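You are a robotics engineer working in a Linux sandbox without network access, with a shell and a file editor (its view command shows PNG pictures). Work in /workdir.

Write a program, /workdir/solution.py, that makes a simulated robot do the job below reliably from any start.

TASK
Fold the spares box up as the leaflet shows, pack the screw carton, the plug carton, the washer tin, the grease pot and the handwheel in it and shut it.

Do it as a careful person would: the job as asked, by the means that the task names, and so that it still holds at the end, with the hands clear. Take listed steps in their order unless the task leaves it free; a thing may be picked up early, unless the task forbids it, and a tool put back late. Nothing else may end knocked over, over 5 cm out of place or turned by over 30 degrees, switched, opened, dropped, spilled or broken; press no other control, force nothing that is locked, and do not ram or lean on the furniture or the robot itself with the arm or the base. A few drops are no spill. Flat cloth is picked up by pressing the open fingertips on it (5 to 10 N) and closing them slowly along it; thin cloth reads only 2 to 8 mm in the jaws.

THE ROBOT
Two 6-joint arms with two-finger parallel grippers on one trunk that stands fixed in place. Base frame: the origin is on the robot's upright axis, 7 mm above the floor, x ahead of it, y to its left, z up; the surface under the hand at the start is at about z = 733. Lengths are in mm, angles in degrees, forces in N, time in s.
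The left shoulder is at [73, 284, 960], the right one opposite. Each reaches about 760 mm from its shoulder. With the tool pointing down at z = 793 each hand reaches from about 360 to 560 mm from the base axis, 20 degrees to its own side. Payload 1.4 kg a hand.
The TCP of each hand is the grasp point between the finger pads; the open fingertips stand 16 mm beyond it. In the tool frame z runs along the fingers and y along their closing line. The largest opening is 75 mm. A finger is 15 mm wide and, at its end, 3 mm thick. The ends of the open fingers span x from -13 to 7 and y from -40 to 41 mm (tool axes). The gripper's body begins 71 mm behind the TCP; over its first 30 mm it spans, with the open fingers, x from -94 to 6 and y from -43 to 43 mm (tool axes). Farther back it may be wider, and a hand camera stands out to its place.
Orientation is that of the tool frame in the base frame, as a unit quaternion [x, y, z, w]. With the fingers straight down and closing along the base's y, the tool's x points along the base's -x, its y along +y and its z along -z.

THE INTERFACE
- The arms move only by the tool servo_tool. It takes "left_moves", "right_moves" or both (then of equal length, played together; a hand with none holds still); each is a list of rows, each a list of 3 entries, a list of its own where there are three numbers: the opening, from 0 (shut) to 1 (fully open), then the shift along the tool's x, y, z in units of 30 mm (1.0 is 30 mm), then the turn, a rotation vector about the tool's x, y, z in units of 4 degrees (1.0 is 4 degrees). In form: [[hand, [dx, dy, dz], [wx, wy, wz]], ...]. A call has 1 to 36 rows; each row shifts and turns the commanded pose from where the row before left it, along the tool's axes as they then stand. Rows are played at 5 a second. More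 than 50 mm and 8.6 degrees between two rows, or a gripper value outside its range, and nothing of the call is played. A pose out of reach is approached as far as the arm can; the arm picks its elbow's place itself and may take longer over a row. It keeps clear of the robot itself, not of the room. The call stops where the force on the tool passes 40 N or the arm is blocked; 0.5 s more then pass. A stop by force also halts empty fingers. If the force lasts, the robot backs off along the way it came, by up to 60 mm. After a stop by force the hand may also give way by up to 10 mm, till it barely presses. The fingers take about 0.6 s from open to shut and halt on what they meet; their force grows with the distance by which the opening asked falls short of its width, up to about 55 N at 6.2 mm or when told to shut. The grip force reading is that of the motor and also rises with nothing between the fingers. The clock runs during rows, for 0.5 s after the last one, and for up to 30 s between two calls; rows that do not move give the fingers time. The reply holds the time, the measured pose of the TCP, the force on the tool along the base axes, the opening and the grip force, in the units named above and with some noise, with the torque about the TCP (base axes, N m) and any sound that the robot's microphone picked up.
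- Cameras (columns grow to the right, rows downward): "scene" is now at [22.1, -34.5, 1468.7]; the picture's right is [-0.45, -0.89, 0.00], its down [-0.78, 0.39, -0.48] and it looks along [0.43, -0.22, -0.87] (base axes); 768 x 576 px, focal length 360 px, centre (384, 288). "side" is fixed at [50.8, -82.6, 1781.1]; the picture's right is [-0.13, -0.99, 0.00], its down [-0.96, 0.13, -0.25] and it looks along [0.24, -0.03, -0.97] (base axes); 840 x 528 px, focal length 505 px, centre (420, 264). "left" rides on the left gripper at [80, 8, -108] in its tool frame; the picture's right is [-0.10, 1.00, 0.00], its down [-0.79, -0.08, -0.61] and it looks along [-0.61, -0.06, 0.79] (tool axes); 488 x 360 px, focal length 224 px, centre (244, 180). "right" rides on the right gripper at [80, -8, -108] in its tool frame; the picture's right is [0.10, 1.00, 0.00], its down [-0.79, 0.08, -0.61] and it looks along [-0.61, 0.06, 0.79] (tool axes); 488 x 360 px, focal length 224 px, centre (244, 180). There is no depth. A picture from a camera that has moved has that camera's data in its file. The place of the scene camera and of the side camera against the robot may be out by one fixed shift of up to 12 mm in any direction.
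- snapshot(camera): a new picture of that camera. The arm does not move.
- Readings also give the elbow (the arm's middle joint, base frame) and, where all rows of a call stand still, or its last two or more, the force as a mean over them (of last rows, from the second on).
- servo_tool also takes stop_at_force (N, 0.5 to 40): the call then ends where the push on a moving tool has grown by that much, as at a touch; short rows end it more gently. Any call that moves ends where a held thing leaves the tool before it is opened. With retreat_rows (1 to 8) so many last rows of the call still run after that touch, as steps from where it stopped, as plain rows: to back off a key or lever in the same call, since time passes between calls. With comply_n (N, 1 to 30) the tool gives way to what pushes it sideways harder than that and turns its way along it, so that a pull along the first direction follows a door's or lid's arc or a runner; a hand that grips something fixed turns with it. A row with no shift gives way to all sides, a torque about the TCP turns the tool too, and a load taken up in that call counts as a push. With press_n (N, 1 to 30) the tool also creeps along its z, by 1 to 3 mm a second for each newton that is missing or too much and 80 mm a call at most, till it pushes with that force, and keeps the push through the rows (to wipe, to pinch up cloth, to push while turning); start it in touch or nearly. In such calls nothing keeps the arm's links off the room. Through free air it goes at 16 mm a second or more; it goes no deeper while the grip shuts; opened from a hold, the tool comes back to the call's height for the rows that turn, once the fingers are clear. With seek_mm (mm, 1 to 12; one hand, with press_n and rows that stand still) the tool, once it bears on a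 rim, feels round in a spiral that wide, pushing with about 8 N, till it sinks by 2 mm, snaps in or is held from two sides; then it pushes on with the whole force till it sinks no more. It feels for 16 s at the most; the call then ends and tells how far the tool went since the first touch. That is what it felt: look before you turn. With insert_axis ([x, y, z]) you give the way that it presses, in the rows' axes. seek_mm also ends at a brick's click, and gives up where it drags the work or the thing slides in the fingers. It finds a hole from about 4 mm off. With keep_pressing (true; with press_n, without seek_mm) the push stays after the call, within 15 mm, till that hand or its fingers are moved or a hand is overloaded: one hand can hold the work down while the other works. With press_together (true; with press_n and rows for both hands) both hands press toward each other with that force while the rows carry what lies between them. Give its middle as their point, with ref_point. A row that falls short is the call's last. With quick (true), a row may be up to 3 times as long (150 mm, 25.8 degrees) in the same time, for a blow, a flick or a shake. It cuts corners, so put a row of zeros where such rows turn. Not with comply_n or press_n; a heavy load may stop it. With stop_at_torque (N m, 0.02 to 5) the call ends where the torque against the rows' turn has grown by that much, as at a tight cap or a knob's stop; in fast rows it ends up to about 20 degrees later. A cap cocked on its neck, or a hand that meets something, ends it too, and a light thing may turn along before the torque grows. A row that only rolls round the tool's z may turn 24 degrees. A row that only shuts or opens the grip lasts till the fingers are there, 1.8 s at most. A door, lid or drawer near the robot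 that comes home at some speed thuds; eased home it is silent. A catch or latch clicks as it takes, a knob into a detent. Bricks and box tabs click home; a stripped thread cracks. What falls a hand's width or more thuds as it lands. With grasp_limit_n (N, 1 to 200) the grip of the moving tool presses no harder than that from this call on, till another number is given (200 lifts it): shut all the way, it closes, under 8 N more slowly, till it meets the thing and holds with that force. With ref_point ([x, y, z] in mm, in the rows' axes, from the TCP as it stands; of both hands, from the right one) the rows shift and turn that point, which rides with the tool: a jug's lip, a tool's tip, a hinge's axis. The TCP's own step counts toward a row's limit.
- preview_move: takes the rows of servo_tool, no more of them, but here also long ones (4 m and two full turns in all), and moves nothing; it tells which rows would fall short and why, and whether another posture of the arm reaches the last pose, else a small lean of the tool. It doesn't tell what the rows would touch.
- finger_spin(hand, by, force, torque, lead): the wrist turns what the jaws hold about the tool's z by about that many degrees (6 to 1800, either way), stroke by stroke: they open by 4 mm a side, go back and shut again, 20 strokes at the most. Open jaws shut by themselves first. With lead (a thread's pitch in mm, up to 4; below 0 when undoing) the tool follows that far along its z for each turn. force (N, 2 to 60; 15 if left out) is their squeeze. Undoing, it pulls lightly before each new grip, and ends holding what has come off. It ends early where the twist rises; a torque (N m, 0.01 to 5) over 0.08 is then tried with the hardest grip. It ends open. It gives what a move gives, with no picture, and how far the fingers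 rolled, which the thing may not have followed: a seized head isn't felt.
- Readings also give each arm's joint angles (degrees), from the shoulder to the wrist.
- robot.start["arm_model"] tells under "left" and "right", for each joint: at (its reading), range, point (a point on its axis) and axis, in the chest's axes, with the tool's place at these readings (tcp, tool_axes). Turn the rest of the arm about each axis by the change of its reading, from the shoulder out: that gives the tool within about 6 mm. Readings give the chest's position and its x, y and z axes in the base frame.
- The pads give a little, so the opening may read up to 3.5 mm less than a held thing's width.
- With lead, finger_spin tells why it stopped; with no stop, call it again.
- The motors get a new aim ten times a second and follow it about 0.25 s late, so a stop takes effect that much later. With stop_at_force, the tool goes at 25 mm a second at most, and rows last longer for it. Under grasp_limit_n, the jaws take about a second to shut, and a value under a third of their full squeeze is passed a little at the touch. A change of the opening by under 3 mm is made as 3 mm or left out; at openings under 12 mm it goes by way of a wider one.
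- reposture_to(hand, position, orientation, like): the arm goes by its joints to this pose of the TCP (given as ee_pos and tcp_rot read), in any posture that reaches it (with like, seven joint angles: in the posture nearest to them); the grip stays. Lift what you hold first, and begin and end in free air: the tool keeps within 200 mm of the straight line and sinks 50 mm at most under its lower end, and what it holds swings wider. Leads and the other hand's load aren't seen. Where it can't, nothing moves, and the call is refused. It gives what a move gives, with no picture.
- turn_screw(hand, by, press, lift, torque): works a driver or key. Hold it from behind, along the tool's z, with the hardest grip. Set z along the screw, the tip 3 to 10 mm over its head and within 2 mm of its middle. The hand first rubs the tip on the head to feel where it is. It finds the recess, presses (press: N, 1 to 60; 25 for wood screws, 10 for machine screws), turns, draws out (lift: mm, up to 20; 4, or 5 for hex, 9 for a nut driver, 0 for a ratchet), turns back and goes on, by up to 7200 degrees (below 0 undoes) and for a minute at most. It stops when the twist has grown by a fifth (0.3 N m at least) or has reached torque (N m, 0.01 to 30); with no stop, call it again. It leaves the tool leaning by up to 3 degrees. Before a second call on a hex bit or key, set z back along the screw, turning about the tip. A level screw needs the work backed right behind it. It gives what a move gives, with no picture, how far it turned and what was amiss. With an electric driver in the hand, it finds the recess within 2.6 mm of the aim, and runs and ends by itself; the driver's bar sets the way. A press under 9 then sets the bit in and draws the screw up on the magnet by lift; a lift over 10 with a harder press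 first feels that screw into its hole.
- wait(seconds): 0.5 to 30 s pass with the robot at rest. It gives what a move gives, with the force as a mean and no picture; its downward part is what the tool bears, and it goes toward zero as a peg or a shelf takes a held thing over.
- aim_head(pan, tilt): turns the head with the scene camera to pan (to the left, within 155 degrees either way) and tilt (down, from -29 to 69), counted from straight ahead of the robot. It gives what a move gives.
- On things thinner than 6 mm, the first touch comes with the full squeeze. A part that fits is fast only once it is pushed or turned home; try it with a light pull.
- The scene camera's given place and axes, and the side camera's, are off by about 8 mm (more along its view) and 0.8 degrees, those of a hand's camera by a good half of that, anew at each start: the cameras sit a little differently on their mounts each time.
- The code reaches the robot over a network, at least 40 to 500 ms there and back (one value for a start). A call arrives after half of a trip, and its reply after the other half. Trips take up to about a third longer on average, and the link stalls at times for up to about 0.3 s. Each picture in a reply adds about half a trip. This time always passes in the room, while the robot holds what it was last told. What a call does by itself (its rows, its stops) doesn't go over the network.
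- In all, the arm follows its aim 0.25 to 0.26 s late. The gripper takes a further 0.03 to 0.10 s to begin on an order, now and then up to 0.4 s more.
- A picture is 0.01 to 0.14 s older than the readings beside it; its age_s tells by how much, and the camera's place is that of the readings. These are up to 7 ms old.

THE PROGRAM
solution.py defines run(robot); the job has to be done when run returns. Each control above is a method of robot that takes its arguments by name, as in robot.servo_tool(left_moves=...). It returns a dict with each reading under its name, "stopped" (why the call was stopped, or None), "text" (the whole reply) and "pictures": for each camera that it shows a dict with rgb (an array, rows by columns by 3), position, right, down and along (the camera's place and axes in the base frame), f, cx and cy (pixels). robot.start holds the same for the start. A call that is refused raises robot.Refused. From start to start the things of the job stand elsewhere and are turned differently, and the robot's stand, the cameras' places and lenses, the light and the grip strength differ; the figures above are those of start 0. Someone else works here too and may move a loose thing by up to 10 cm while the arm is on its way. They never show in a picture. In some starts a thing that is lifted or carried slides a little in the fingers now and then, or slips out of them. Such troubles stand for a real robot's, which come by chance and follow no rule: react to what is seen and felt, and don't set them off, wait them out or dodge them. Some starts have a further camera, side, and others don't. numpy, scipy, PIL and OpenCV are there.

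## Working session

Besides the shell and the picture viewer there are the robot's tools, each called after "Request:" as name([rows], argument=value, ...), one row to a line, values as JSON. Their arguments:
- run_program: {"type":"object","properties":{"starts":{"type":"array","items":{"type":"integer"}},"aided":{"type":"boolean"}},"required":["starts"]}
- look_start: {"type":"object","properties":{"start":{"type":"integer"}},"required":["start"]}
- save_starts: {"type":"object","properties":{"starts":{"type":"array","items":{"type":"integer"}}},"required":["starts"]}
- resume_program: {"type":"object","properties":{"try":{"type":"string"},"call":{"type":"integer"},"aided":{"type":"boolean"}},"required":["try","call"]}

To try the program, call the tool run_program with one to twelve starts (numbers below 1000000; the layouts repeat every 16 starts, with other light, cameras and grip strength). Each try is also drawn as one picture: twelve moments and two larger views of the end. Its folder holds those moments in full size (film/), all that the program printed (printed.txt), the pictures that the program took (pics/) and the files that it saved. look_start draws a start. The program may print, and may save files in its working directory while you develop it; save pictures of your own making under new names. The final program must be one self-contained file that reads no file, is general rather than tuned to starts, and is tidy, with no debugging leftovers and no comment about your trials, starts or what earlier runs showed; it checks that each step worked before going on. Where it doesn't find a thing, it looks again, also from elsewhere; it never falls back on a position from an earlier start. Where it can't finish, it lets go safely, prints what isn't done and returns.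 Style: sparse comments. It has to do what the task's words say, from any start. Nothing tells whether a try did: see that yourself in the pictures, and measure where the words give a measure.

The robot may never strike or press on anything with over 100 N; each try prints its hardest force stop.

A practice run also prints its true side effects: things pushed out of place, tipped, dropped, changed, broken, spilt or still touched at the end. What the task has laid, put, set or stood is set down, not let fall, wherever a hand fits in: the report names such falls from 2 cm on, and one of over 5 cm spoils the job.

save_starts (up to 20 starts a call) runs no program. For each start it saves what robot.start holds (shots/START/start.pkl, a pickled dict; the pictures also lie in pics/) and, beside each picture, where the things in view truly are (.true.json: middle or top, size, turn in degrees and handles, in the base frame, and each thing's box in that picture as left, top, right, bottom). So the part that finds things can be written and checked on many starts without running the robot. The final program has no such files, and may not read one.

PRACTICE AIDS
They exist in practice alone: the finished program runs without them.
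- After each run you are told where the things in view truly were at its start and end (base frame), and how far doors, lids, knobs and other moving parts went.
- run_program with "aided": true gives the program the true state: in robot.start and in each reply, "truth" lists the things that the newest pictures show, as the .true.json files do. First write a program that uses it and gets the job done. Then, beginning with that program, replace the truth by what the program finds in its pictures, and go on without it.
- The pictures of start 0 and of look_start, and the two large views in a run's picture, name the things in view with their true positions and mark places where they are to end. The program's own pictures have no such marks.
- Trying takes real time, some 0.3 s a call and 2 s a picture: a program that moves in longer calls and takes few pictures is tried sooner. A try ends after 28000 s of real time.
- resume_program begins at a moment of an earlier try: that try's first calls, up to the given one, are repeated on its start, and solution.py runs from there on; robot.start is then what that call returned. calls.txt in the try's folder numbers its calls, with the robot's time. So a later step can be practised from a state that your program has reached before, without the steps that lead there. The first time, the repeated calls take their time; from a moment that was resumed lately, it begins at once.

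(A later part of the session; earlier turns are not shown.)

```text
truly, at the start (base frame, mm): spares box middle [303.0, 183.0, 748.0], turned 49.0 degrees; screw carton middle [479.0, -46.0, 757.0], turned 11.0 degrees; spares box inside top [301.0, 184.0, 749.0], turned 49.0 degrees; plug carton middle [620.0, -161.0, 757.0], turned -17.0 degrees; washer tin middle [543.0, 37.0, 756.0], turned -72.0 degrees; grease pot middle [349.0, -31.0, 758.0], turned 43.0 degrees; handwheel middle [610.0, -17.0, 758.0], turned -154.0 degrees; spares box left front ear middle [309.0, 10.0, 748.0], turned to -0.0 degrees (shut 90.0, open 0.0); spares box left side middle [220.0, 87.0, 748.0], turned to 0.0 degrees (shut 90.0, open 0.0); spares box front wall middle [391.0, 107.0, 748.0], turned to -0.0 degrees (shut 90.0, open 0.0); leaflet middle [402.0, 391.0, 894.0], turned -39.0 degrees; spares box wall top middle [412.0, 88.0, 748.0], turned to -0.0 degrees (shut 90.0, open 0.0); spares box back wall middle [215.0, 258.0, 748.0], turned to -0.0 degrees (shut 90.0, open 0.0); spares box right side middle [385.0, 278.0, 748.0], turned to 0.0 degrees (shut 90.0, open 0.0); spares box inner wall middle [433.0, 71.0, 748.0], turned to 0.0 degrees (shut 90.0, open 0.0); spares box left back ear middle [133.0, 163.0, 748.0], turned to 0.0 degrees (shut 90.0, open 0.0)
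truly, at the end (base frame, mm): spares box middle [404.0, 140.0, 748.0], turned 59.0 degrees; screw carton middle [527.0, -170.0, 757.0], turned 47.0 degrees; spares box inside top [403.0, 141.0, 749.0], turned 59.0 degrees; plug carton middle [620.0, -161.0, 757.0], turned -17.0 degrees; washer tin middle [553.0, -68.0, 756.0], turned -83.0 degrees; grease pot middle [441.0, -125.0, 758.0], turned 35.0 degrees; handwheel middle [610.0, -17.0, 758.0], turned -154.0 degrees; spares box left back ear middle [290.0, 122.0, 773.0], turned to 89.7 degrees (shut 90.0, open 0.0); spares box left side middle [351.0, 53.0, 772.0], turned to 87.9 degrees (shut 90.0, open 0.0); spares box back wall middle [305.0, 201.0, 748.0], turned to -0.0 degrees (shut 90.0, open 0.0); spares box left front ear middle [442.0, 31.0, 773.0], turned to 88.6 degrees (shut 90.0, open 0.0); spares box right side middle [457.0, 227.0, 772.0], turned to 90.3 degrees (shut 90.0, open 0.0); spares box right front ear middle [517.0, 155.0, 772.0], turned to 88.9 degrees (shut 90.0, open 0.0); spares box front wall middle [503.0, 80.0, 748.0], turned to 0.2 degrees (shut 90.0, open 0.0); spares box right back ear middle [369.0, 297.0, 772.0], turned to -32.1 degrees (shut 90.0, open 0.0); spares box wall top middle [527.0, 65.0, 748.0], turned to -0.0 degrees (shut 90.0, open 0.0)
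truly, parts that move: spares box left front ear turns from 90 (shut) to 0 (open) degrees: -0 at the start, -33.4 to 156.1 on the way, 88.6 at the end; spares box left side turns from 90 (shut) to 0 (open) degrees: 0 at the start, 0 to 148.6 on the way, 87.9 at the end; spares box front wall turns from 90 (shut) to 0 (open) degrees: -0 at the start, -0.5 to 0.2 on the way, 0.2 at the end; spares box wall top turns from 90 (shut) to 0 (open) degrees: -0 at the start, -0.1 to -0 on the way, -0 at the end; spares box back wall turns from 90 (shut) to 0 (open) degrees: -0 at the start, -0 to 0.1 on the way, -0 at the end; spares box right side turns from 90 (shut) to 0 (open) degrees: 0 at the start, 0 to 152.2 on the way, 90.3 at the end; spares box inner wall turns from 90 (shut) to 0 (open) degrees: 0 at the start, 0 to 0.4 on the way, 0.4 at the end; spares box left back ear turns from 90 (shut) to 0 (open) degrees: 0 at the start, -33.3 to 161.3 on the way, 89.7 at the end

start 25: the program ran to its end; ended at 2710 s after 1215 calls; force stops 0; side effects: none; picture: runs/144_start25/film.png
truly, at the start (base frame, mm): spares box middle [314.0, 112.0, 746.0], turned 56.0 degrees; screw carton middle [476.0, -77.0, 755.0], turned -45.0 degrees; spares box inside top [313.0, 113.0, 747.0], turned 56.0 degrees; plug carton middle [588.0, 38.0, 755.0], turned 115.0 degrees; washer tin middle [436.0, -188.0, 754.0], turned -20.0 degrees; grease pot middle [583.0, -168.0, 756.0], turned 114.0 degrees; handwheel middle [724.0, -55.0, 756.0], turned -165.0 degrees; spares box back wall middle [218.0, 178.0, 746.0], turned to -0.0 degrees (shut 90.0, open 0.0); spares box right side middle [385.0, 216.0, 746.0], turned to 0.0 degrees (shut 90.0,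 open 0.0); spares box front wall middle [410.0, 46.0, 746.0], turned to -0.0 degrees (shut 90.0, open 0.0); spares box left side middle [243.0, 8.0, 746.0], turned to 0.0 degrees (shut 90.0, open 0.0); spares box left front ear middle [340.0, -58.0, 746.0], turned to -0.0 degrees (shut 90.0, open 0.0); spares box wall top middle [433.0, 30.0, 746.0], turned to -0.0 degrees (shut 90.0, open 0.0); spares box right back ear middle [290.0, 281.0, 746.0], turned to 0.0 degrees (shut 90.0, open 0.0); leaflet middle [423.0, 349.0, 891.0], turned -44.0 degrees; spares box left back ear middle [147.0, 73.0, 746.0], turned to 0.0 degrees (shut 90.0, open 0.0)
truly, at the end (base frame, mm): spares box middle [439.0, -111.0, 746.0], turned 37.0 degrees; screw carton middle [483.0, -108.0, 758.0], turned -174.0 degrees; plug carton middle [418.0, -157.0, 758.0], turned 68.0 degrees; washer tin middle [403.0, -70.0, 757.0], turned -141.0 degrees; grease pot middle [371.0, -106.0, 759.0], turned -142.0 degrees; handwheel middle [467.0, -46.0, 759.0], turned -131.0 degrees; leaflet middle [423.0, 349.0, 891.0], turned -44.0 degrees; spares box left side middle [358.0, -173.0, 770.0], turned to 89.6 degrees (shut 90.0, open 0.0); spares box left lid wing middle [360.0, -166.0, 772.0], turned to 93.7 degrees (shut 90.0, open 0.0); spares box left front ear middle [435.0, -225.0, 770.0], turned to 89.6 degrees (shut 90.0, open 0.0); spares box left back ear middle [326.0, -86.0, 770.0], turned to 89.6 degrees (shut 90.0, open 0.0); spares box wall top middle [493.0, -181.0, 795.0], turned to 79.9 degrees (shut 90.0, open 0.0); spares box lid middle [435.0, -105.0, 791.0], turned to 94.6 degrees (shut 90.0, open 0.0); spares box inner wall middle [490.0, -178.0, 772.0], turned to 99.1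 degrees (shut 90.0, open 0.0); spares box front wall middle [495.0, -184.0, 770.0], turned to 89.5 degrees (shut 90.0, open 0.0); spares box back wall middle [383.0, -37.0, 770.0], turned to 87.6 degrees (shut 90.0, open 0.0)
truly, parts that move: spares box back wall turns from 90 (shut) to 0 (open) degrees: -0 at the start, -0.3 to 90.5 on the way, 87.6 at the end; spares box right side turns from 90 (shut) to 0 (open) degrees: 0 at the start, 0 to 160.7 on the way, 90.4 at the end; spares box front wall turns from 90 (shut) to 0 (open) degrees: -0 at the start, -9.3 to 90.6 on the way, 89.5 at the end; spares box left side turns from 90 (shut) to 0 (open) degrees: 0 at the start, 0 to 156.2 on the way, 89.6 at the end; spares box left front ear turns from 90 (shut) to 0 (open) degrees: -0 at the start, -59.5 to 158.7 on the way, 89.6 at the end; spares box wall top turns from 90 (shut) to 0 (open) degrees: -0 at the start, -0.1 to 98.5 on the way, 79.9 at the end; spares box right back ear turns from 90 (shut) to 0 (open) degrees: 0 at the start, -77.8 to 158.2 on the way, 89.5 at the end; spares box left back ear turns from 90 (shut) to 0 (open) degrees: 0 at the start, -63.1 to 160.4 on the way, 89.6 at the end

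start 26: the program ran to its end; ended at 3643 s after 1561 calls; force stops 1, the hardest at 40 N; side effects: none; picture: runs/144_start26/film.png
truly, at the start (base frame, mm): spares box middle [298.0, 169.0, 747.0], turned 45.0 degrees; screw carton middle [661.0, -117.0, 756.0], turned 13.0 degrees; spares box inside top [297.0, 170.0, 748.0], turned 45.0 degrees; plug carton middle [618.0, 126.0, 756.0], turned -63.0 degrees; washer tin middle [535.0, -16.0, 755.0], turned 118.0 degrees; grease pot middle [585.0, -165.0, 757.0], turned -120.0 degrees; handwheel middle [470.0, -129.0, 757.0], turned 168.0 degrees; leaflet middle [403.0, 371.0, 893.0], turned -44.0 degrees; spares box right side middle [386.0, 258.0, 747.0], turned to 0.0 degrees (shut 90.0, open 0.0); spares box front wall middle [381.0, 87.0, 747.0], turned to -0.0 degrees (shut 90.0, open 0.0); spares box right front ear middle [470.0, 176.0, 747.0], turned to -0.0 degrees (shut 90.0, open 0.0); spares box wall top middle [400.0, 67.0, 747.0], turned to -0.0 degrees (shut 90.0, open 0.0); spares box left front ear middle [293.0, -4.0, 747.0], turned to -0.0 degrees (shut 90.0, open 0.0); spares box back wall middle [215.0, 250.0, 747.0], turned to -0.0 degrees (shut 90.0, open 0.0); spares box right back ear middle [304.0, 340.0, 747.0], turned to 0.0 degrees (shut 90.0, open 0.0); spares box inner wall middle [420.0, 48.0, 747.0], turned to 0.0 degrees (shut 90.0, open 0.0)
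truly, at the end (base frame, mm): spares box middle [538.0, -204.0, 747.0], turned 57.0 degrees; screw carton middle [585.0, -183.0, 759.0], turned 59.0 degrees; spares box inside top [537.0, -203.0, 748.0], turned 57.0 degrees; plug carton middle [540.0, -255.0, 759.0], turned 89.0 degrees; washer tin middle [495.0, -180.0, 758.0], turned 86.0 degrees; grease pot middle [494.0, -138.0, 760.0], turned 64.0 degrees; handwheel middle [457.0, -234.0, 760.0], turned -9.0 degrees; spares box left lid wing middle [336.0, -184.0, 846.0], turned to 97.4 degrees (shut 90.0, open 0.0); leaflet middle [420.0, 360.0, 893.0], turned -44.0 degrees; spares box lid flap middle [340.0, -73.0, 915.0], turned to 68.6 degrees (shut 90.0, open 0.0); spares box left back ear middle [424.0, -216.0, 771.0], turned to 89.0 degrees (shut 90.0, open 0.0); spares box lid middle [378.0, -98.0, 831.0], turned to 29.8 degrees (shut 90.0, open 0.0); spares box left side middle [483.0, -288.0, 771.0], turned to 90.9 degrees (shut 90.0, open 0.0); spares box back wall middle [443.0, -141.0, 756.0], turned to 20.7 degrees (shut 90.0, open 0.0); spares box right lid wing middle [439.0, -27.0, 846.0], turned to 101.1 degrees (shut 90.0, open 0.0); spares box left front ear middle [572.0, -312.0, 771.0], turned to 89.6 degrees (shut 90.0, open 0.0)
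truly, parts that move: spares box right side turns from 90 (shut) to 0 (open) degrees: 0 at the start, 0 to 148.4 on the way, 91.4 at the end; spares box front wall turns from 90 (shut) to 0 (open) degrees: -0 at the start, -1.7 to 90.6 on the way, 89.5 at the end; spares box right front ear turns from 90 (shut) to 0 (open) degrees: -0 at the start, -32.6 to 155.7 on the way, 89.6 at the end; spares box wall top turns from 90 (shut) to 0 (open) degrees: -0 at the start, -0.1 to 98.4 on the way, 80.2 at the end; spares box left front ear turns from 90 (shut) to 0 (open) degrees: -0 at the start, -59.2 to 156.5 on the way, 89.6 at the end; spares box back wall turns from 90 (shut) to 0 (open) degrees: -0 at the start, -0.5 to 57.4 on the way, 20.7 at the end; spares box right back ear turns from 90 (shut) to 0 (open) degrees: 0 at the start, -32.6 to 160.6 on the way, 114.6 at the end; spares box inner wall turns from 90 (shut) to 0 (open) degrees: 0 at the start, 0 to 108.8 on the way, 98.8 at the end
solution.py:1010: RuntimeWarning: invalid value encountered in divide
  found.append((*plan.best(weight * slid(own, shape / shape.sum() - ring / ring.sum())), yaw))
ERR Failed('the lid could not be folded: the hands cannot get at the box') ['job:2186', 'fold:1759']

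start 28: the program ran to its end; ended at 2331 s after 1039 calls; force stops 0; side effects: none; picture: runs/144_start28/film.png
truly, at the start (base frame, mm): spares box middle [340.0, 34.0, 737.0], turned 44.0 degrees; screw carton middle [490.0, -228.0, 746.0], turned -105.0 degrees; spares box inside top [339.0, 35.0, 738.0], turned 44.0 degrees; plug carton middle [673.0, -34.0, 746.0], turned -43.0 degrees; washer tin middle [559.0, -162.0, 745.0], turned 178.0 degrees; grease pot middle [594.0, -225.0, 747.0], turned -139.0 degrees; handwheel middle [603.0, 69.0, 747.0], turned 52.0 degrees; spares box back wall middle [259.0, 117.0, 737.0], turned to -0.0 degrees (shut 90.0, open 0.0); spares box right side middle [430.0, 122.0, 737.0], turned to 0.0 degrees (shut 90.0, open 0.0); spares box right back ear middle [349.0, 205.0, 737.0], turned to 0.0 degrees (shut 90.0, open 0.0); spares box left side middle [250.0, -54.0, 737.0], turned to 0.0 degrees (shut 90.0, open 0.0); spares box front wall middle [421.0, -49.0, 737.0], turned to -0.0 degrees (shut 90.0, open 0.0); spares box left back ear middle [169.0, 29.0, 737.0], turned to 0.0 degrees (shut 90.0, open 0.0); leaflet middle [459.0, 287.0, 883.0], turned -51.0 degrees; spares box wall top middle [441.0, -69.0, 737.0], turned to -0.0 degrees (shut 90.0, open 0.0); spares box lid middle [181.0, 196.0, 737.0], turned to 0.0 degrees (shut 90.0, open 0.0)
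truly, at the end (base frame, mm): spares box middle [464.0, 5.0, 737.0], turned 134.0 degrees; screw carton middle [464.0, 54.0, 749.0], turned -76.0 degrees; spares box inside top [463.0, 3.0, 738.0], turned 134.0 degrees; plug carton middle [518.0, -12.0, 749.0], turned 163.0 degrees; washer tin middle [426.0, -40.0, 748.0], turned 71.0 degrees; grease pot middle [404.0, 16.0, 751.0], turned 55.0 degrees; handwheel middle [470.0, -68.0, 750.0], turned -169.0 degrees; leaflet middle [459.0, 287.0, 883.0], turned -51.0 degrees; spares box right side middle [394.0, 77.0, 762.0], turned to 90.6 degrees (shut 90.0, open 0.0); spares box right lid wing middle [395.0, 70.0, 764.0], turned to 96.1 degrees (shut 90.0, open 0.0); spares box left back ear middle [452.0, -110.0, 761.0], turned to 89.5 degrees (shut 90.0, open 0.0); spares box back wall middle [398.0, -60.0, 762.0], turned to 87.6 degrees (shut 90.0, open 0.0); spares box right front ear middle [478.0, 118.0, 761.0], turned to 89.6 degrees (shut 90.0, open 0.0); spares box wall top middle [528.0, 66.0, 787.0], turned to 80.1 degrees (shut 90.0, open 0.0); spares box lid middle [459.0, 0.0, 783.0], turned to 94.6 degrees (shut 90.0, open 0.0); spares box left lid wing middle [527.0, -67.0, 764.0], turned to 95.8 degrees (shut 90.0, open 0.0)
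truly, parts that move: spares box back wall turns from 90 (shut) to 0 (open) degrees: -0 at the start, -0.1 to 90.5 on the way, 87.6 at the end; spares box right side turns from 90 (shut) to 0 (open) degrees: 0 at the start, 0 to 160.9 on the way, 90.6 at the end; spares box right back ear turns from 90 (shut) to 0 (open) degrees: 0 at the start, -78.3 to 155.8 on the way, 89.5 at the end; spares box left side turns from 90 (shut) to 0 (open) degrees: 0 at the start, 0 to 155.4 on the way, 90.6 at the end; spares box front wall turns from 90 (shut) to 0 (open) degrees: -0 at the start, -2.3 to 90.6 on the way, 89.5 at the end; spares box left back ear turns from 90 (shut) to 0 (open) degrees: 0 at the start, -57.5 to 158.8 on the way, 89.5 at the end; spares box wall top turns from 90 (shut) to 0 (open) degrees: -0 at the start, -0.1 to 98.6 on the way, 80.1 at the end; spares box lid turns from 90 (shut) to 0 (open) degrees: 0 at the start, -0.3 to 94.6 on the way, 94.6 at the end

start 29: the program ran to its end; ended at 2281 s after 1060 calls; force stops 0; side effects: pk wheel on the floor; picture: runs/144_start29/film.png
truly, at the start (base frame, mm): spares box middle [295.0, 156.0, 742.0], turned 55.0 degrees; screw carton middle [515.0, -45.0, 751.0], turned 13.0 degrees; spares box inside top [294.0, 157.0, 743.0], turned 55.0 degrees; plug carton middle [574.0, -115.0, 751.0], turned -70.0 degrees; washer tin middle [636.0, 107.0, 750.0], turned 145.0 degrees; grease pot middle [684.0, -69.0, 752.0], turned 9.0 degrees; handwheel middle [581.0, 59.0, 752.0], turned -107.0 degrees; leaflet middle [391.0, 367.0, 887.0], turned -39.0 degrees; spares box right side middle [367.0, 259.0, 742.0], turned to 0.0 degrees (shut 90.0, open 0.0); spares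 box front wall middle [391.0, 89.0, 742.0], turned to -0.0 degrees (shut 90.0, open 0.0); spares box left front ear middle [320.0, -15.0, 742.0], turned to -0.0 degrees (shut 90.0, open 0.0); spares box right front ear middle [464.0, 192.0, 742.0], turned to -0.0 degrees (shut 90.0, open 0.0); spares box wall top middle [414.0, 74.0, 742.0], turned to -0.0 degrees (shut 90.0, open 0.0); spares box back wall middle [200.0, 222.0, 742.0], turned to -0.0 degrees (shut 90.0, open 0.0); spares box inner wall middle [436.0, 58.0, 742.0], turned to 0.0 degrees (shut 90.0, open 0.0); spares box right back ear middle [272.0, 325.0, 742.0], turned to 0.0 degrees (shut 90.0, open 0.0)
truly, at the end (base frame, mm): spares box middle [319.0, 55.0, 742.0], turned 39.0 degrees; screw carton middle [500.0, -180.0, 751.0], turned 54.0 degrees; spares box inside top [317.0, 56.0, 743.0], turned 39.0 degrees; plug carton middle [577.0, -115.0, 751.0], turned -71.0 degrees; washer tin middle [561.0, -231.0, 750.0], turned 45.0 degrees; grease pot middle [684.0, -69.0, 752.0], turned 9.0 degrees; handwheel middle [356.0, -204.0, 12.0], turned -165.0 degrees; spares box right back ear middle [319.0, 170.0, 766.0], turned to 88.3 degrees (shut 90.0, open 0.0); spares box right side middle [397.0, 119.0, 766.0], turned to 90.4 degrees (shut 90.0, open 0.0); spares box back wall middle [245.0, 144.0, 742.0], turned to 0.0 degrees (shut 90.0, open 0.0); spares box left back ear middle [205.0, 76.0, 766.0], turned to 89.1 degrees (shut 90.0, open 0.0); spares box wall top middle [375.0, -14.0, 791.0], turned to 79.5 degrees (shut 90.0, open 0.0); spares box inner wall middle [372.0, -11.0, 768.0], turned to 99.5 degrees (shut 90.0, open 0.0); spares box left side middle [240.0, -10.0, 766.0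], turned to 90.2 degrees (shut 90.0, open 0.0); spares box right front ear middle [430.0, 32.0, 766.0], turned to 89.6 degrees (shut 90.0, open 0.0); spares box front wall middle [377.0, -16.0, 766.0], turned to 89.5 degrees (shut 90.0, open 0.0)
truly, parts that move: spares box right side turns from 90 (shut) to 0 (open) degrees: 0 at the start, 0 to 160.8 on the way, 90.4 at the end; spares box front wall turns from 90 (shut) to 0 (open) degrees: -0 at the start, -4.5 to 90.6 on the way, 89.5 at the end; spares box left front ear turns from 90 (shut) to 0 (open) degrees: -0 at the start, -62.2 to 156 on the way, 89.6 at the end; spares box right front ear turns from 90 (shut) to 0 (open) degrees: -0 at the start, -77.9 to 158.1 on the way, 89.6 at the end; spares box wall top turns from 90 (shut) to 0 (open) degrees: -0 at the start, -0.2 to 98.4 on the way, 79.5 at the end; spares box back wall turns from 90 (shut) to 0 (open) degrees: -0 at the start, -0.7 to 1 on the way, 0 at the end; spares box inner wall turns from 90 (shut) to 0 (open) degrees: 0 at the start, 0 to 108.2 on the way, 99.5 at the end; spares box right back ear turns from 90 (shut) to 0 (open) degrees: 0 at the start, -77.9 to 152.1 on the way, 88.3 at the end
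ERR Failed('the handwheel could not be moved') ['job:2186', 'pack_all:1905', 'arrange:1462', 'clear_way:1884', 'deliver:1869']

start 30: the program ran to its end; ended at 1897 s after 913 calls; force stops 0; side effects: none; picture: runs/144_start30/film.png
truly, at the start (base frame, mm): spares box middle [274.0, 102.0, 735.0], turned 30.0 degrees; screw carton middle [512.0, -253.0, 744.0], turned -131.0 degrees; spares box inside top [273.0, 103.0, 736.0], turned 30.0 degrees; plug carton middle [588.0, 92.0, 744.0], turned 91.0 degrees; washer tin middle [489.0, -83.0, 743.0], turned 14.0 degrees; grease pot middle [431.0, -142.0, 745.0], turned -111.0 degrees; handwheel middle [654.0, -129.0, 745.0], turned 79.0 degrees; spares box inner wall middle [359.0, -47.0, 735.0], turned to 0.0 degrees (shut 90.0, open 0.0); spares box right side middle [384.0, 164.0, 735.0], turned to 0.0 degrees (shut 90.0, open 0.0); spares box front wall middle [332.0, 1.0, 735.0], turned to -0.0 degrees (shut 90.0, open 0.0); spares box wall top middle [345.0, -24.0, 735.0], turned to -0.0 degrees (shut 90.0, open 0.0); spares box right front ear middle [442.0, 62.0, 735.0], turned to -0.0 degrees (shut 90.0, open 0.0); spares box back wall middle [217.0, 203.0, 735.0], turned to -0.0 degrees (shut 90.0, open 0.0); spares box left front ear middle [222.0, -63.0, 735.0], turned to -0.0 degrees (shut 90.0, open 0.0); spares box right back ear middle [327.0, 265.0, 735.0], turned to 0.0 degrees (shut 90.0, open 0.0); spares box left side middle [164.0, 39.0, 735.0], turned to 0.0 degrees (shut 90.0, open 0.0)
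truly, at the end (base frame, mm): spares box middle [429.0, -24.0, 735.0], turned 48.0 degrees; screw carton middle [413.0, -72.0, 747.0], turned -104.0 degrees; spares box inside top [427.0, -23.0, 736.0], turned 48.0 degrees; plug carton middle [617.0, -16.0, 744.0], turned 103.0 degrees; washer tin middle [381.0, 9.0, 746.0], turned 121.0 degrees; grease pot middle [431.0, 45.0, 748.0], turned -109.0 degrees; handwheel middle [436.0, 50.0, 772.0], turned 129.0 degrees; spares box left side middle [361.0, -99.0, 759.0], turned to 90.4 degrees (shut 90.0, open 0.0); spares box left front ear middle [446.0, -137.0, 759.0], turned to 89.6 degrees (shut 90.0, open 0.0); spares box wall top middle [494.0, -83.0, 784.0], turned to 81.1 degrees (shut 90.0, open 0.0); spares box inner wall middle [492.0, -81.0, 761.0], turned to 97.9 degrees (shut 90.0, open 0.0); spares box left back ear middle [313.0, -19.0, 759.0], turned to 88.2 degrees (shut 90.0, open 0.0); spares box front wall middle [497.0, -85.0, 759.0], turned to 89.5 degrees (shut 90.0, open 0.0); spares box right front ear middle [542.0, -30.0, 759.0], turned to 89.6 degrees (shut 90.0, open 0.0); spares box back wall middle [342.0, 54.0, 735.0], turned to 0.0 degrees (shut 90.0, open 0.0); spares box right side middle [496.0, 51.0, 759.0], turned to 90.8 degrees (shut 90.0, open 0.0)
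truly, parts that move: spares box inner wall turns from 90 (shut) to 0 (open) degrees: 0 at the start, 0 to 110.2 on the way, 97.9 at the end; spares box right side turns from 90 (shut) to 0 (open) degrees: 0 at the start, 0 to 152.4 on the way, 90.8 at the end; spares box front wall turns from 90 (shut) to 0 (open) degrees: -0 at the start, -0.1 to 90.6 on the way, 89.5 at the end; spares box wall top turns from 90 (shut) to 0 (open) degrees: -0 at the start, -0.2 to 98.5 on the way, 81.1 at the end; spares box right front ear turns from 90 (shut) to 0 (open) degrees: -0 at the start, -47.7 to 151.3 on the way, 89.6 at the end; spares box back wall turns from 90 (shut) to 0 (open) degrees: -0 at the start, -0.4 to 0.2 on the way, 0 at the end; spares box left front ear turns from 90 (shut) to 0 (open) degrees: -0 at the start, -62 to 158.2 on the way, 89.6 at the end; spares box right back ear turns from 90 (shut) to 0 (open) degrees: 0 at the start, -47.6 to 159.6 on the way, 88.6 at the end
solution.py:1010: RuntimeWarning: invalid value encountered in divide
  found.append((*plan.best(weight * slid(own, shape / shape.sum() - ring / ring.sum())), yaw))
ERR Failed('the grease pot is not to be seen') ['job:2186', 'pack_all:1920', 'search:1207']
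```

```bash
cd /workdir; ls; ls runs | tail -20; wc -l src/*.py; cat dev/lq.sh
```

```text
dev
exp
pics
runs
shots
solution.py
src
start0
v
136_start3
137_start3
138_start14
139_start1
140_start14
141_start14
142_start14
143_start14
144_start17
144_start18
144_start19
144_start20
144_start22
144_start23
144_start24
144_start25
144_start26
144_start28
144_start29
144_start30
   163 src/a_kin.py
   102 src/b_box.py
   386 src/c_rig.py
   583 src/d_see.py
   231 src/e_plan.py
   299 src/f_fold.py
   157 src/g_pack.py
   114 src/h_lid.py
    29 src/i_run.py
   136 src/x_practice.py
  2200 total
# usage: lq.sh RUN START FROMSTEP [width]
sed -n "/#$3 *\$/,\$p" /workdir/runs/$1_start$2/log.txt | tail -n +2 | sed -E 's/the finger slipped off the card//g; s/the arms were stopped: //g; s/the force on the tool passed its limit//g; s/  +/ /g; s/\(the readings are[^=]*one//; s/DRIFT (.)[a-z]* \[[^]]*\]/D\1/g; s/^[0-9]+s //; s/\. / /g; s/\.\]/]/g; s/row [0-9]+ \(row [0-9]+: the arm//; s/ mm and [0-9.]+ degrees\)//' | cut -c1-${4:-400}; echo
```

```bash
cd /workdir/src; cat g_pack.py i_run.py
```

```text
# ---------------------------------------------------------------- packing

CARTON_SLOTS = [(-41, -28), (41, -28)]
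ROUND_SLOTS = [(-55, 38), (0, 58), (55, 38)]


def grasps(rig, name, pitches, skews, rolls=(0,), shifts=(0,)):
    """The ways to set the open fingers round a spare, each with the yaw and the width that it then has in them."""
    spare, options = rig.spares[name], []
    ways = product(range(0, 360, 15), (0,), (0,)) if spare.round else product(range(0, 360, 90), skews, shifts)
    for (side, skew, shift), pitch, roll in product(ways, pitches, rolls):
        length, width = np.roll(spare.size[:2], side // 90)
        top = spare.hub or (width, 0)
        width, height = (width, 0) if roll or pitch > 35 else top
        R, steep = rot(Z, spare.yaw + side + skew) @ rot(X, roll) @ DOWN @ rot(Y, -pitch), max(pitch - 31, 0)
        fits = min(width + abs(skew) * 0.6, np.hypot(length, width)) < 68 and top[0] * abs(R[2, 1]) < 9
        if fits and abs(shift) <= max(length / 2 - 10 - abs(skew) * width / 100, 0):
            p = spare.foot + shift * heading(spare.yaw + side) + max(height + abs(R[2, 1]) * width / 2, 3 * (pitch - 52)) * Z
            down = Step(p, R, min(1.35 * width + 11 + abs(skew) / 2, OPEN), lowest(R), speed=45)
            over = down.but(p=p + 60 * Z - R[:, 2] * (16 + steep * np.array([6, 6, 1])), R=R @ rot(Y, steep))
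            cost = (pitch / 18) ** 2 + (roll / 5) ** 2 + (abs(skew) + abs(shift)) / 2 + width / 3
            options += [Option(hand, [over, down], cost, (spare.yaw + skew, width)) for hand in HANDS]
    return rig.rate(options, ("bench", "walls", "base", name))


def transfers(rig, name, goals):
    """The ways to lift a spare to one of these places, the best first."""
    spare, options = rig.spares[name], []
    for grasp, goal, turn in product(grasps(rig, name, (-12, 0, 12, 22, 31), (-12, 0, 12))[:60], goals, range(0, 360, 30)):
        (over, down), (yaw, width) = grasp.steps, grasp.way
        there = down.shifted(goal - spare.foot, R=rot(Z, rig.box.yaw + turn - yaw) @ down.R, width=width + 14)
        askew = 0 if spare.round else 10 * abs(heading(turn)[1])
        options.append(Option(grasp.hand, [over, there.shifted(72 * Z), there], askew - grasp.merit, down))
    return [option for option in rig.rate(options, ("bench", "base", name)) if option.merit > -65]


def stretch(p):
    return np.hypot(p[..., 0] - 60, np.abs(p[..., 1]) - 300)


def draws(rig, name):
    """The ways to slide a spare nearer to the robot and away from what is round it, the best first."""
    spare = rig.spares[name]
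    things = rig.walls + rig.box.blocks(["base"]) + [other.block() for other in rig.spares.values() if other is not spare]
    goals = np.array([spare.foot + far * heading(way) for far in (40, 80, 120) for way in range(0, 360, 15)])
    gaps = block_gaps(np.linspace(spare.foot, goals, 9) + 10 * Z, spare.size[0] / 2, things)
    clear = (gaps.min(0) >= np.minimum(gaps[0], 12)) & (rig.inland(goals) > 70)
    costs = np.maximum(stretch(goals), 450) / 4 - block_gaps(goals, 90, rig.walls) / 4 - np.minimum(gaps[-1], 40) / 2
    options, pinches = [], grasps(rig, name, (0, 20, 32, 41, 47, 52, 56), range(-48, 49, 12), (-22, -11, 0, 11, 22), (-16, -8, 0, 8, 16))
    for grasp, k in product(pinches[:30], np.flatnonzero(clear)):
        over, down = grasp.steps
        there = down.but(p=down.p + goals[k] - spare.foot)
        options.append(Option(grasp.hand, [over, there.but(p=there.p + 60 * Z), there], costs[k] - grasp.merit, down))
    return rig.rate(options, ("bench", "walls", "base", name))


def shift(rig, name, plan, lifted):
    """Returns whether the spare stayed in the fingers all the way."""
    arm, spare, (over, above, there), down = rig.arms[plan.hand], rig.spares[name], plan.steps, plan.way
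    rig.move(arm.name, [down])
    down = down.but(push=np.clip(0.15 * (down.p - arm.reached(down)), -2, 2) - 2 * Z)
    rig.move(arm.name, [down, down.but(width=0, hold=7)], 30 if down.width < 50 else 14)
    log_grasp(rig, arm, down)
    try:
        for step in [over, above.but(speed=110)] * lifted + [there.but(push=-1.5 * Z * lifted, hold=1)]:
            if arm.opening > 10:
                rig.move(arm.name, [step.but(width=0)])
    except Failed:
        rig.move(arm.name, [step.but(width=0) for step in [above, over, down] * lifted])
        raise
    held, (p, R) = arm.opening > 10, arm.pose(arm.aim, down.at)
    rig.move(arm.name, [there.but(p=p, R=R, hold=4), there.but(p=p + max(above.p[2] - p[2], 0) * Z, R=R)])
    spare.foot = spare.foot + held * (there.p - down.p)
    return held


def deliver(rig, name, goals):
    """Gets a spare to one of these places, sliding it nearer first if it can't be lifted from where it is."""
    eyes, spare, seen_by = rig.eyes, rig.spares[name], None
    for _ in range(24):
        lifts, before = transfers(rig, name, goals), spare.foot
        plan = max(lifts or draws(rig, name), key=lambda option: option.merit + 12 * (option.hand == seen_by), default=None)
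        if not plan:
            break
        rig.make_way(plan.hand, plan.steps)
        rig.travel(plan.hand, plan.steps[0])
        if not seen_by:
            if eyes.spot(name, eyes.glance(plan.hand), 260) and np.linalg.norm(spare.foot - before) < 25:
                seen_by = plan.hand
            else:
                log('unseen')
                eyes.search(name)
            log(f'look{plan.hand[0]}', round(np.linalg.norm(spare.foot - before)))
            continue
        eyes.confirm()
        seen_by, held = None, shift(rig, name, plan, bool(lifts))
        if not (held and eyes.spot(name, eyes.glance(plan.hand), 60)):
            log('unseen')
            eyes.search(name)
        log('held' if held else 'LOST', 'lift' if lifts else 'draw', np.linalg.norm(goals - spare.foot, axis=1).min().round())
        if held and np.linalg.norm(goals - spare.foot, axis=1).min() < 11:
            return
    raise Failed(f"the {name} could not be moved")


def clear_way(rig, goal):
    """Sets the spares aside that would be in the way of the box."""
    poses = np.linspace([*rig.box.centre, rig.box.yaw], [*goal.centre, goal.yaw], 11)[1:]
    spots = np.array([(x, y, goal.centre[2]) for x, y in product(range(250, 650, 15), range(-520, 150, 15))])
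    spots = spots[(rig.inland(spots) > 50) & (stretch(spots) < 570)]
    for name, spare in rig.spares.items():
        if leeway(rig.box, poses, spare.foot).min() < spare.radius + 8 and spare.tries < 2:
            others = [other.block() for other in rig.spares.values() if other is not spare]
            gaps = [leeway(rig.box, poses[:, None], spots).min(0) - spare.radius, 2 * block_gaps(spots, spare.radius + 18, others),
                    block_gaps(spots, 70, rig.walls)]
            log('aside', name)
            spare.tries += 1
            deliver(rig, name, spots[np.argsort(np.abs(stretch(spots) - 400) / 20 - np.min(gaps, 0))[:30:3]])
            spare.tries = 0


def stow(rig):
    """From now on the spares go where the box goes."""
    box = rig.box
    rig.packed = [((middle - box.centre) @ box.axes, box.axes.T @ axes, half) for middle, axes, half in map(Spare.block, rig.spares.values())]
    rig.spares.clear()


def pack_all(rig):
    def ways(box):
        turns = [box.axes @ leaning(yaw) @ rot(Y, -pitch) for yaw, pitch in product((0, 180), (0, 15))]
        return [([Option(hand, [Step(box.at(*slot, 15), R, 50) for slot in CARTON_SLOTS + ROUND_SLOTS], 10) for R in turns], ALL_CARD)]

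    def free(slot):
        return all(np.linalg.norm(spare.foot - slot) > 30 for spare in rig.spares.values())

    hand = HANDS[int(sum(spare.foot[1] for spare in rig.spares.values()) < 0)]
    log_start(rig, 'pack')
    arrange(rig, ways)
    for _ in range(12):
        outside = [name for name, spare in rig.spares.items() if not rig.box.holds(spare.foot)]
        if not outside:
            return stow(rig)
        name = min(outside, key=lambda name: (rig.spares[name].tries, stretch(rig.spares[name].foot)))
        slots = [rig.box.at(*slot, CARD) for slot in (ROUND_SLOTS if rig.spares[name].round else CARTON_SLOTS)]
        rig.spares[name].tries += 1
        log('|', name)
        try:
            deliver(rig, name, list(filter(free, slots)) or slots)
        except Failed as failure:
            log('FAILED', failure)
            rig.let_go()
            rig.eyes.track()
            rig.eyes.search(name)
    raise Failed("not packed: " + ", ".join(outside))


# ---------------------------------------------------------------- the job

JOB = [
    ("find the things", lambda rig: rig.eyes.survey()),
    ("fold the sides up", fold_sides),
    *((f"turn the {ear} in", fold, turn_in, 80, ear) for ear in EARS),
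    ("raise the front wall", fold, raise_front, 40, "wall top", "inner wall"),
    ("lock the front wall", fold, lock_front, 165, "wall top", "inner wall"),
    ("pack the spares", pack_all),
    ("fold the lid flap", fold, turn_up, 58, "lid flap"),
    *((f"fold the {wing}", fold, turn_up, 85, wing) for wing in WINGS),
    ("crease the lid", fold, hoist, 5, "lid"),
    ("raise the back wall", fold, hoist, 24, "back wall", "lid"),
    ("shut the lid", fold, shut_lid, 177, "back wall", "lid"),
]


def run(robot):
    rig = Rig(robot)
    for done, (_, step, *details) in enumerate(JOB):
        try:
            step(rig, *details)
        except (Failed, robot.Refused) as failure:
            rig.let_go()
            print(f"Stopped, as {failure}. Still to do:", "; ".join(what for what, *_ in JOB[done:]))
            return
    print("The box is folded, packed and shut.")
```

```bash
cd /workdir/dev; for s in 23 24 29; do echo == $s; cat ../runs/144_start$s/log.txt 2>/dev/null| sed -E 's/the finger slipped off the card//g; s/  +/ /g' | cut -c1-600 | head -20; done; ls ../runs/144_start24; tail -5 ../runs/144_start24/calls.txt | cut -c1-200; tail -c 1500 ../runs/144_start24/printed.txt
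```

```text
== 23
#0 
78s <ls@49> place -68->-20 360,160,43 slid l 15 15 slid l 4 6 plan-25 r (50, 1, -9) 60,-50 slip 41 [ 14.8 0.4 -28.9] FAILED g 0/-1/-0,0/1/1,17/18/17 => [-1. 0.] 0 ls17/17 
189s <ls@105> plan-25 r (50, 1, -9) 60,-50 peak152,12N g -31/-33/-33,0/-29/-29,90/91/90 g -31/-32/-32,-32/-29/-30,90/89/90 => [-1. 1.] 0 ls90/90 
285s <rs@157> place -63->-50 360,140,41 slid l 4 4 plan-50 l (0, -1, -20) -60,-50 peak61,-4N peak158,-7N g 0/0/0,0/4/4,4/-2/-1 peak54,-4N peak172,-4N g 0/-3/-3,0/1/1,10/13/13 g 0/2/1,0/1/0,10/9/11 => [-1. -0.] 0 rs10/11 
497s <rs@260> place -45->-51 360,140,57 plan-45 l (50, -1, -20) -60,-0 peak55,-4N peak150,9N g 0/-2/-2,-1/0/-0,80/79/80 peak165,14N g 0/-29/-29,-38/-35/-36,92/92/92 g -38/-38/-39,-38/-36/-36,92/91/92 => [-1. -0.] 0 rs92/92 #1 
666s <lfe@348> plan-22 r (-5, 1, 0) 55,55 peak159,1N g 90/90/90,89/90/90 => [-1. -0.] 0 lfe89/90 #2 
741s <rfe@388> plan-25 l (-5, -1, -10) -55,-165 peak160,0N g 92/91/92,89/90/90 => [-1. -0.] 1 rfe89/90 #3 
817s <lbe@428> place -150->-67 460,140,71 aside plug carton lookr 3 held lift 39.0 lookr 5 [455 STOP stopped in row 10 (right hand): the force on the tool passed its limit] [] FAILED the arms were stopped: stopped in row 10 (right hand): the force on the tool passed its limit at 61 N (the readings are from after the stop); the commanded pose is now the measured one DRIFT right [ 0.4 -0.8 -0.6 -0.5 -0.3 0.5] GLOST [0, 0, 0, 0, 0, 0, 0, 0, 0] [48, 56, 54, 38, 41, 30, 41, 38] g 86/91/91,-25/-28/-28 => [13. 4.] 1 ls86/91 lbe-25/-28 
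996s <lbe@471> plan-35 r (-5, 1, 10) 55,116 slip 10 [24. 1.4 25.9] FAILED GLOST [36, 36, 22, 38, 31, 27, 34, 39, 27] [28, 31, 38, 40, 43, 32, 36, 36] g 90/72/72,-13/2/2 => [ 7. 12.] 4 ls90/72 lbe-13/2 rbe-30/-36 
1100s <lbe@514> plan-34 r (-5, 1, 30) 55,-55 slip 34 [23.5 7.5 21. ] FAILED g 90/74/73,44/-1/-1 => [ 6. 11.] 3 bw-2/2 ls90/73 lbe44/-1 rfe85/90 rbe-30/-35 
1343s <lbe@567> plan-38 r (-5, 1, 10) 55,116 LOST 0 0.007 FAILED the box has moved g 90/72/73,44/2/2 => [ 4. 16.] 5 ls90/73 lbe44/2 rfe85/90 rbe-30/-35 
1402s <lbe@590> plan-43 r (-15, 1, 30) 55,-55 slip 42 [20.8 -2.4 -1. ] FAILED GLOST [39, 39, 45, 35, 36, 29, 50, 43, 44] g 90/73/73,44/6/6 UNSURE 25 [0.8 0.6 0.8] g 90/95/94,44/-3/-3 => [1. 2.] 0 ls90/94 lbe44/-3 rfe81/90 rbe-30/-35 
1541s <lbe@654> place -48->-116 460,140,77 plan-48 r (-5, 1, 10) 55,116 slip 15 [19.6 0.9 19.6] FAILED g 90/85/86,44/6/6 => [3. 6.] 2 ls90/86 lbe44/6 rfe81/90 rbe-29/-34 
1732s <lbe@698> place -56->-122 500,100,69 plan-56 r (-15, 1, 10) 55,116 slip 7 [20.9 3. 21.4] FAILED g 89/90/90,44/0/-0 => [0. 2.] 0 fw-0/3 lbe44/-0 rfe81/90 rbe-29/-34 <err@744> ERR Failed('the left back ear could not be folded: ') ['job:2186', 'fold:1759'] 
== 24
#0 
84s <ls@49> place -inf->-80 390,90,49 aside screw carton lookr 1 held lift 5.0 aside washer tin lookr 1 held lift 4.0 aside grease pot lookr 1 held lift 3.0 slid l 26 26 slid l 5 6 plan-20 r (50, 1, -20) 60,-50 peak53,0N peak147,8N g -6/-7/-7,0/-7/-7,83/83/83 peak153,12N g -17/-18/-18,0/-18/-18,87/88/88 g -17/-18/-18,-17/-17/-16,87/87/87 => [-4. -3.] -1 ls87/87 
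391s <rs@195> place -150->-73 360,80,58 aside grease pot FAILED the grease pot could not be moved g 0/1/0,0/2/2,0/0/0 => [-4. -3.] -1 rs0/0 
433s <rs@207> place -150->-123 360,80,58 aside grease pot FAILED the grease pot could not be moved g 0/0/-0,0/0/0,0/1/1 => [-4. -3.] -1 rs0/1 
500s <rs@219> place -150->-161 360,60,58 aside screw carton unseen lookr 99 lookr 4 held lift 1.0 slid r 4 4 plan-38 l (0, -1, 9) -60,-0 peak48,2N peak148,9N g -10/-8/-7,-10/10/10,84/82/82 peak155,12N g -32/-29/-30,-32/-32/-32,90/89/89 DRIFT right [-0.3 -2.5 3.8 -1.8 0.1 0.7] g -32/-30/-30,-32/-34/-33,90/88/89 => [-3. -2.] -1 rs90/89 #1 
769s <lfe@333> place -150->-141 360,100,48 aside screw carton lookr 4 held draw 3.0 slid l 2 2 plan-20 r (-5, 1, -10) 55,55 peak158,1N g 88/88/88,89/89/90 => [-4. -2.] -1 lfe89/90 #2 
973s <rfe@399> plan-31 l (-5, -1, -20) -55,-165 peak161,1N g 90/90/90,89/90/90 => [-4. -2.] -1 rfe89/90 #3 
1062s <lbe@439> place -150->-50 400,140,58 slid l 2 2 plan-49 r (-5, 1, -10) 55,116 peak164,-0N 
== 29
#0 
100s <ls@51> place -51->-54 370,70,55 plan-51 r (50, 1, 9) 60,0 slip 31 [ 14.2 -3.2 -22.4] FAILED g 0/1/1,0/1/1,7/6/6 => [ 2. -1.] 0 ls7/6 
186s <ls@86> place -inf->-59 360,80,57 aside screw carton lookr 1 held lift 8.0 aside handwheel lookl 7 held lift 3.0 slid l 25 25 slid r 5 7 plan-17 r (50, 1, -9) 60,-50 peak62,-4N peak147,9N g 0/-9/-9,-10/-10/-10,84/83/83 peak160,10N g 0/-28/-28,-31/-36/-36,91/92/92 g -32/-29/-30,-31/-32/-33,91/90/91 => [ 1. -1.] 0 ls91/91 
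474s <rs@222> place -72->-85 360,40,55 plan-72 l (50, -1, -20) -60,0 peak53,-4N peak149,8N g -6/-6/-6,0/-5/-5,82/83/83 peak160,11N g -42/-39/-40,0/-44/-44,94/94/94 g -42/-39/-39,-42/-45/-45,94/93/94 => [ 2. -1.] 0 rs94/94 #1 
663s <lfe@309> plan-22 r (-5, 1, -10) 55,55 peak159,0N g 91/90/90,89/91/91 => [ 1. -1.] 0 lfe89/91 #2 
754s <rfe@349> place -150->-72 360,80,48 aside screw carton unseen lookr 71 lookr 4 held lift 6.0 aside handwheel lookr 1 held lift 1.0 slid l 4 4 plan-37 l (-5, -1, -20) -55,-165 peak158,1N g 92/90/91,91/91/91 => [ 1. -1.] 0 rfe91/91 #3 
947s <lbe@439> place -150->-58 400,80,81 slid l 8 8 plan-54 r (-5, 1, 0) 55,116 peak160,-1N g 91/90/91,89/86/86 => [ 2. -0.] 0 lbe89/86 #4 
1088s <rbe@492> place -57->-57 500,40,98 plan-57 l (-5, -1, 0) -55,-165 peak170,1N g 92/90/91,88/87/87 => [1. 0.] 1 rbe88/87 #5 
1334s <wt@535> place -150->-86 320,60,39 aside washer tin lookl 2 held draw 101.0 lookl 3 held draw 126.0 lookl 2 held draw 142.0 lookr 4 held draw 170.0 lookr 1 held draw 134.0 lookr 4 held lift 9.0 aside handwheel lookr 1 unseen held lift 6.0 [636 thud, thud] slid l 4 4 place -150->-73 320,0,39 aside handwheel unseen lookr 262 unseen lookl 362 lookr 3 unseen LOST lift 240.0 unseen lookl 249 lookr 6 unseen LOST lift 264.0 FAILED the handwheel could not be moved g 0/3/3,-0/-6/-6,0/4/3 => [ 2. -1.] 0 wt-0/-6 iw0/3 lbe89/85 
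1669s <wt@709> place -47->-104 320,20,29 plan-47 r (-20, 1, 9) 25,50 peak83,-0N g 23/26/26,50/40/39,1/9/10 => [ 1. -0.] 0 wt50/39 iw1/10 #6 
1811s <wt@750> plan-34 r (20, 1, 10) -25,50 plan-4 l (0, -1, -10) plan-9 l (50, 1, 10) plan-36 r (20, 1, 0) 25,50 W 29.3 15.1 15.3 16.4 [797 click, click] 17.1 g 90/91/91,80/79/79,100/96/96 => [ 1. -2.] 0 wt80/79 iw100/96 #7 
1974s <p@812> place -150->-103 340,60,49 aside handwheel unseen lookl 4 unseen lookl 365 lookr 12 unseen LOST lift 231.0 unseen lookl 238 unseen lookr 238 unseen lookl 114 unseen lookr 114 unseen lookl 2 unseen lookl 402 unseen lookr 294 unseen lookl 258 unseen lookr 244 unseen lookr 233 lookr 3 unseen LOST lift 88.0 lookr 3 unseen LOST lift 231.0 unseen lookl 1 unseen lookl 363 lookr 6 unseen LOST lift 233.0 unseen lookl 3 unseen lookl 115 <err@1060> ERR Failed('the handwheel could not be moved') ['job:2186', 'pack_all:1905', 'arrange:1462', 'clear_way:1884', 'deliver:1869'] 
195.pkl
207.pkl
219.pkl
333.pkl
399.pkl
439.pkl
49.pkl
calls.txt
film
film.png
g160.pkl
g182.pkl
g195.pkl
g207.pkl
g219.pkl
g297.pkl
g319.pkl
g333.pkl
g399.pkl
g439.pkl
log.txt
pics
printed.txt
solution.py
spots.txt
481 1016.7 s servo_tool
482 1017.8 s wait
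483 1017.9 s snapshot
484 1024.9 s servo_tool
485 1034.3 s wait
```

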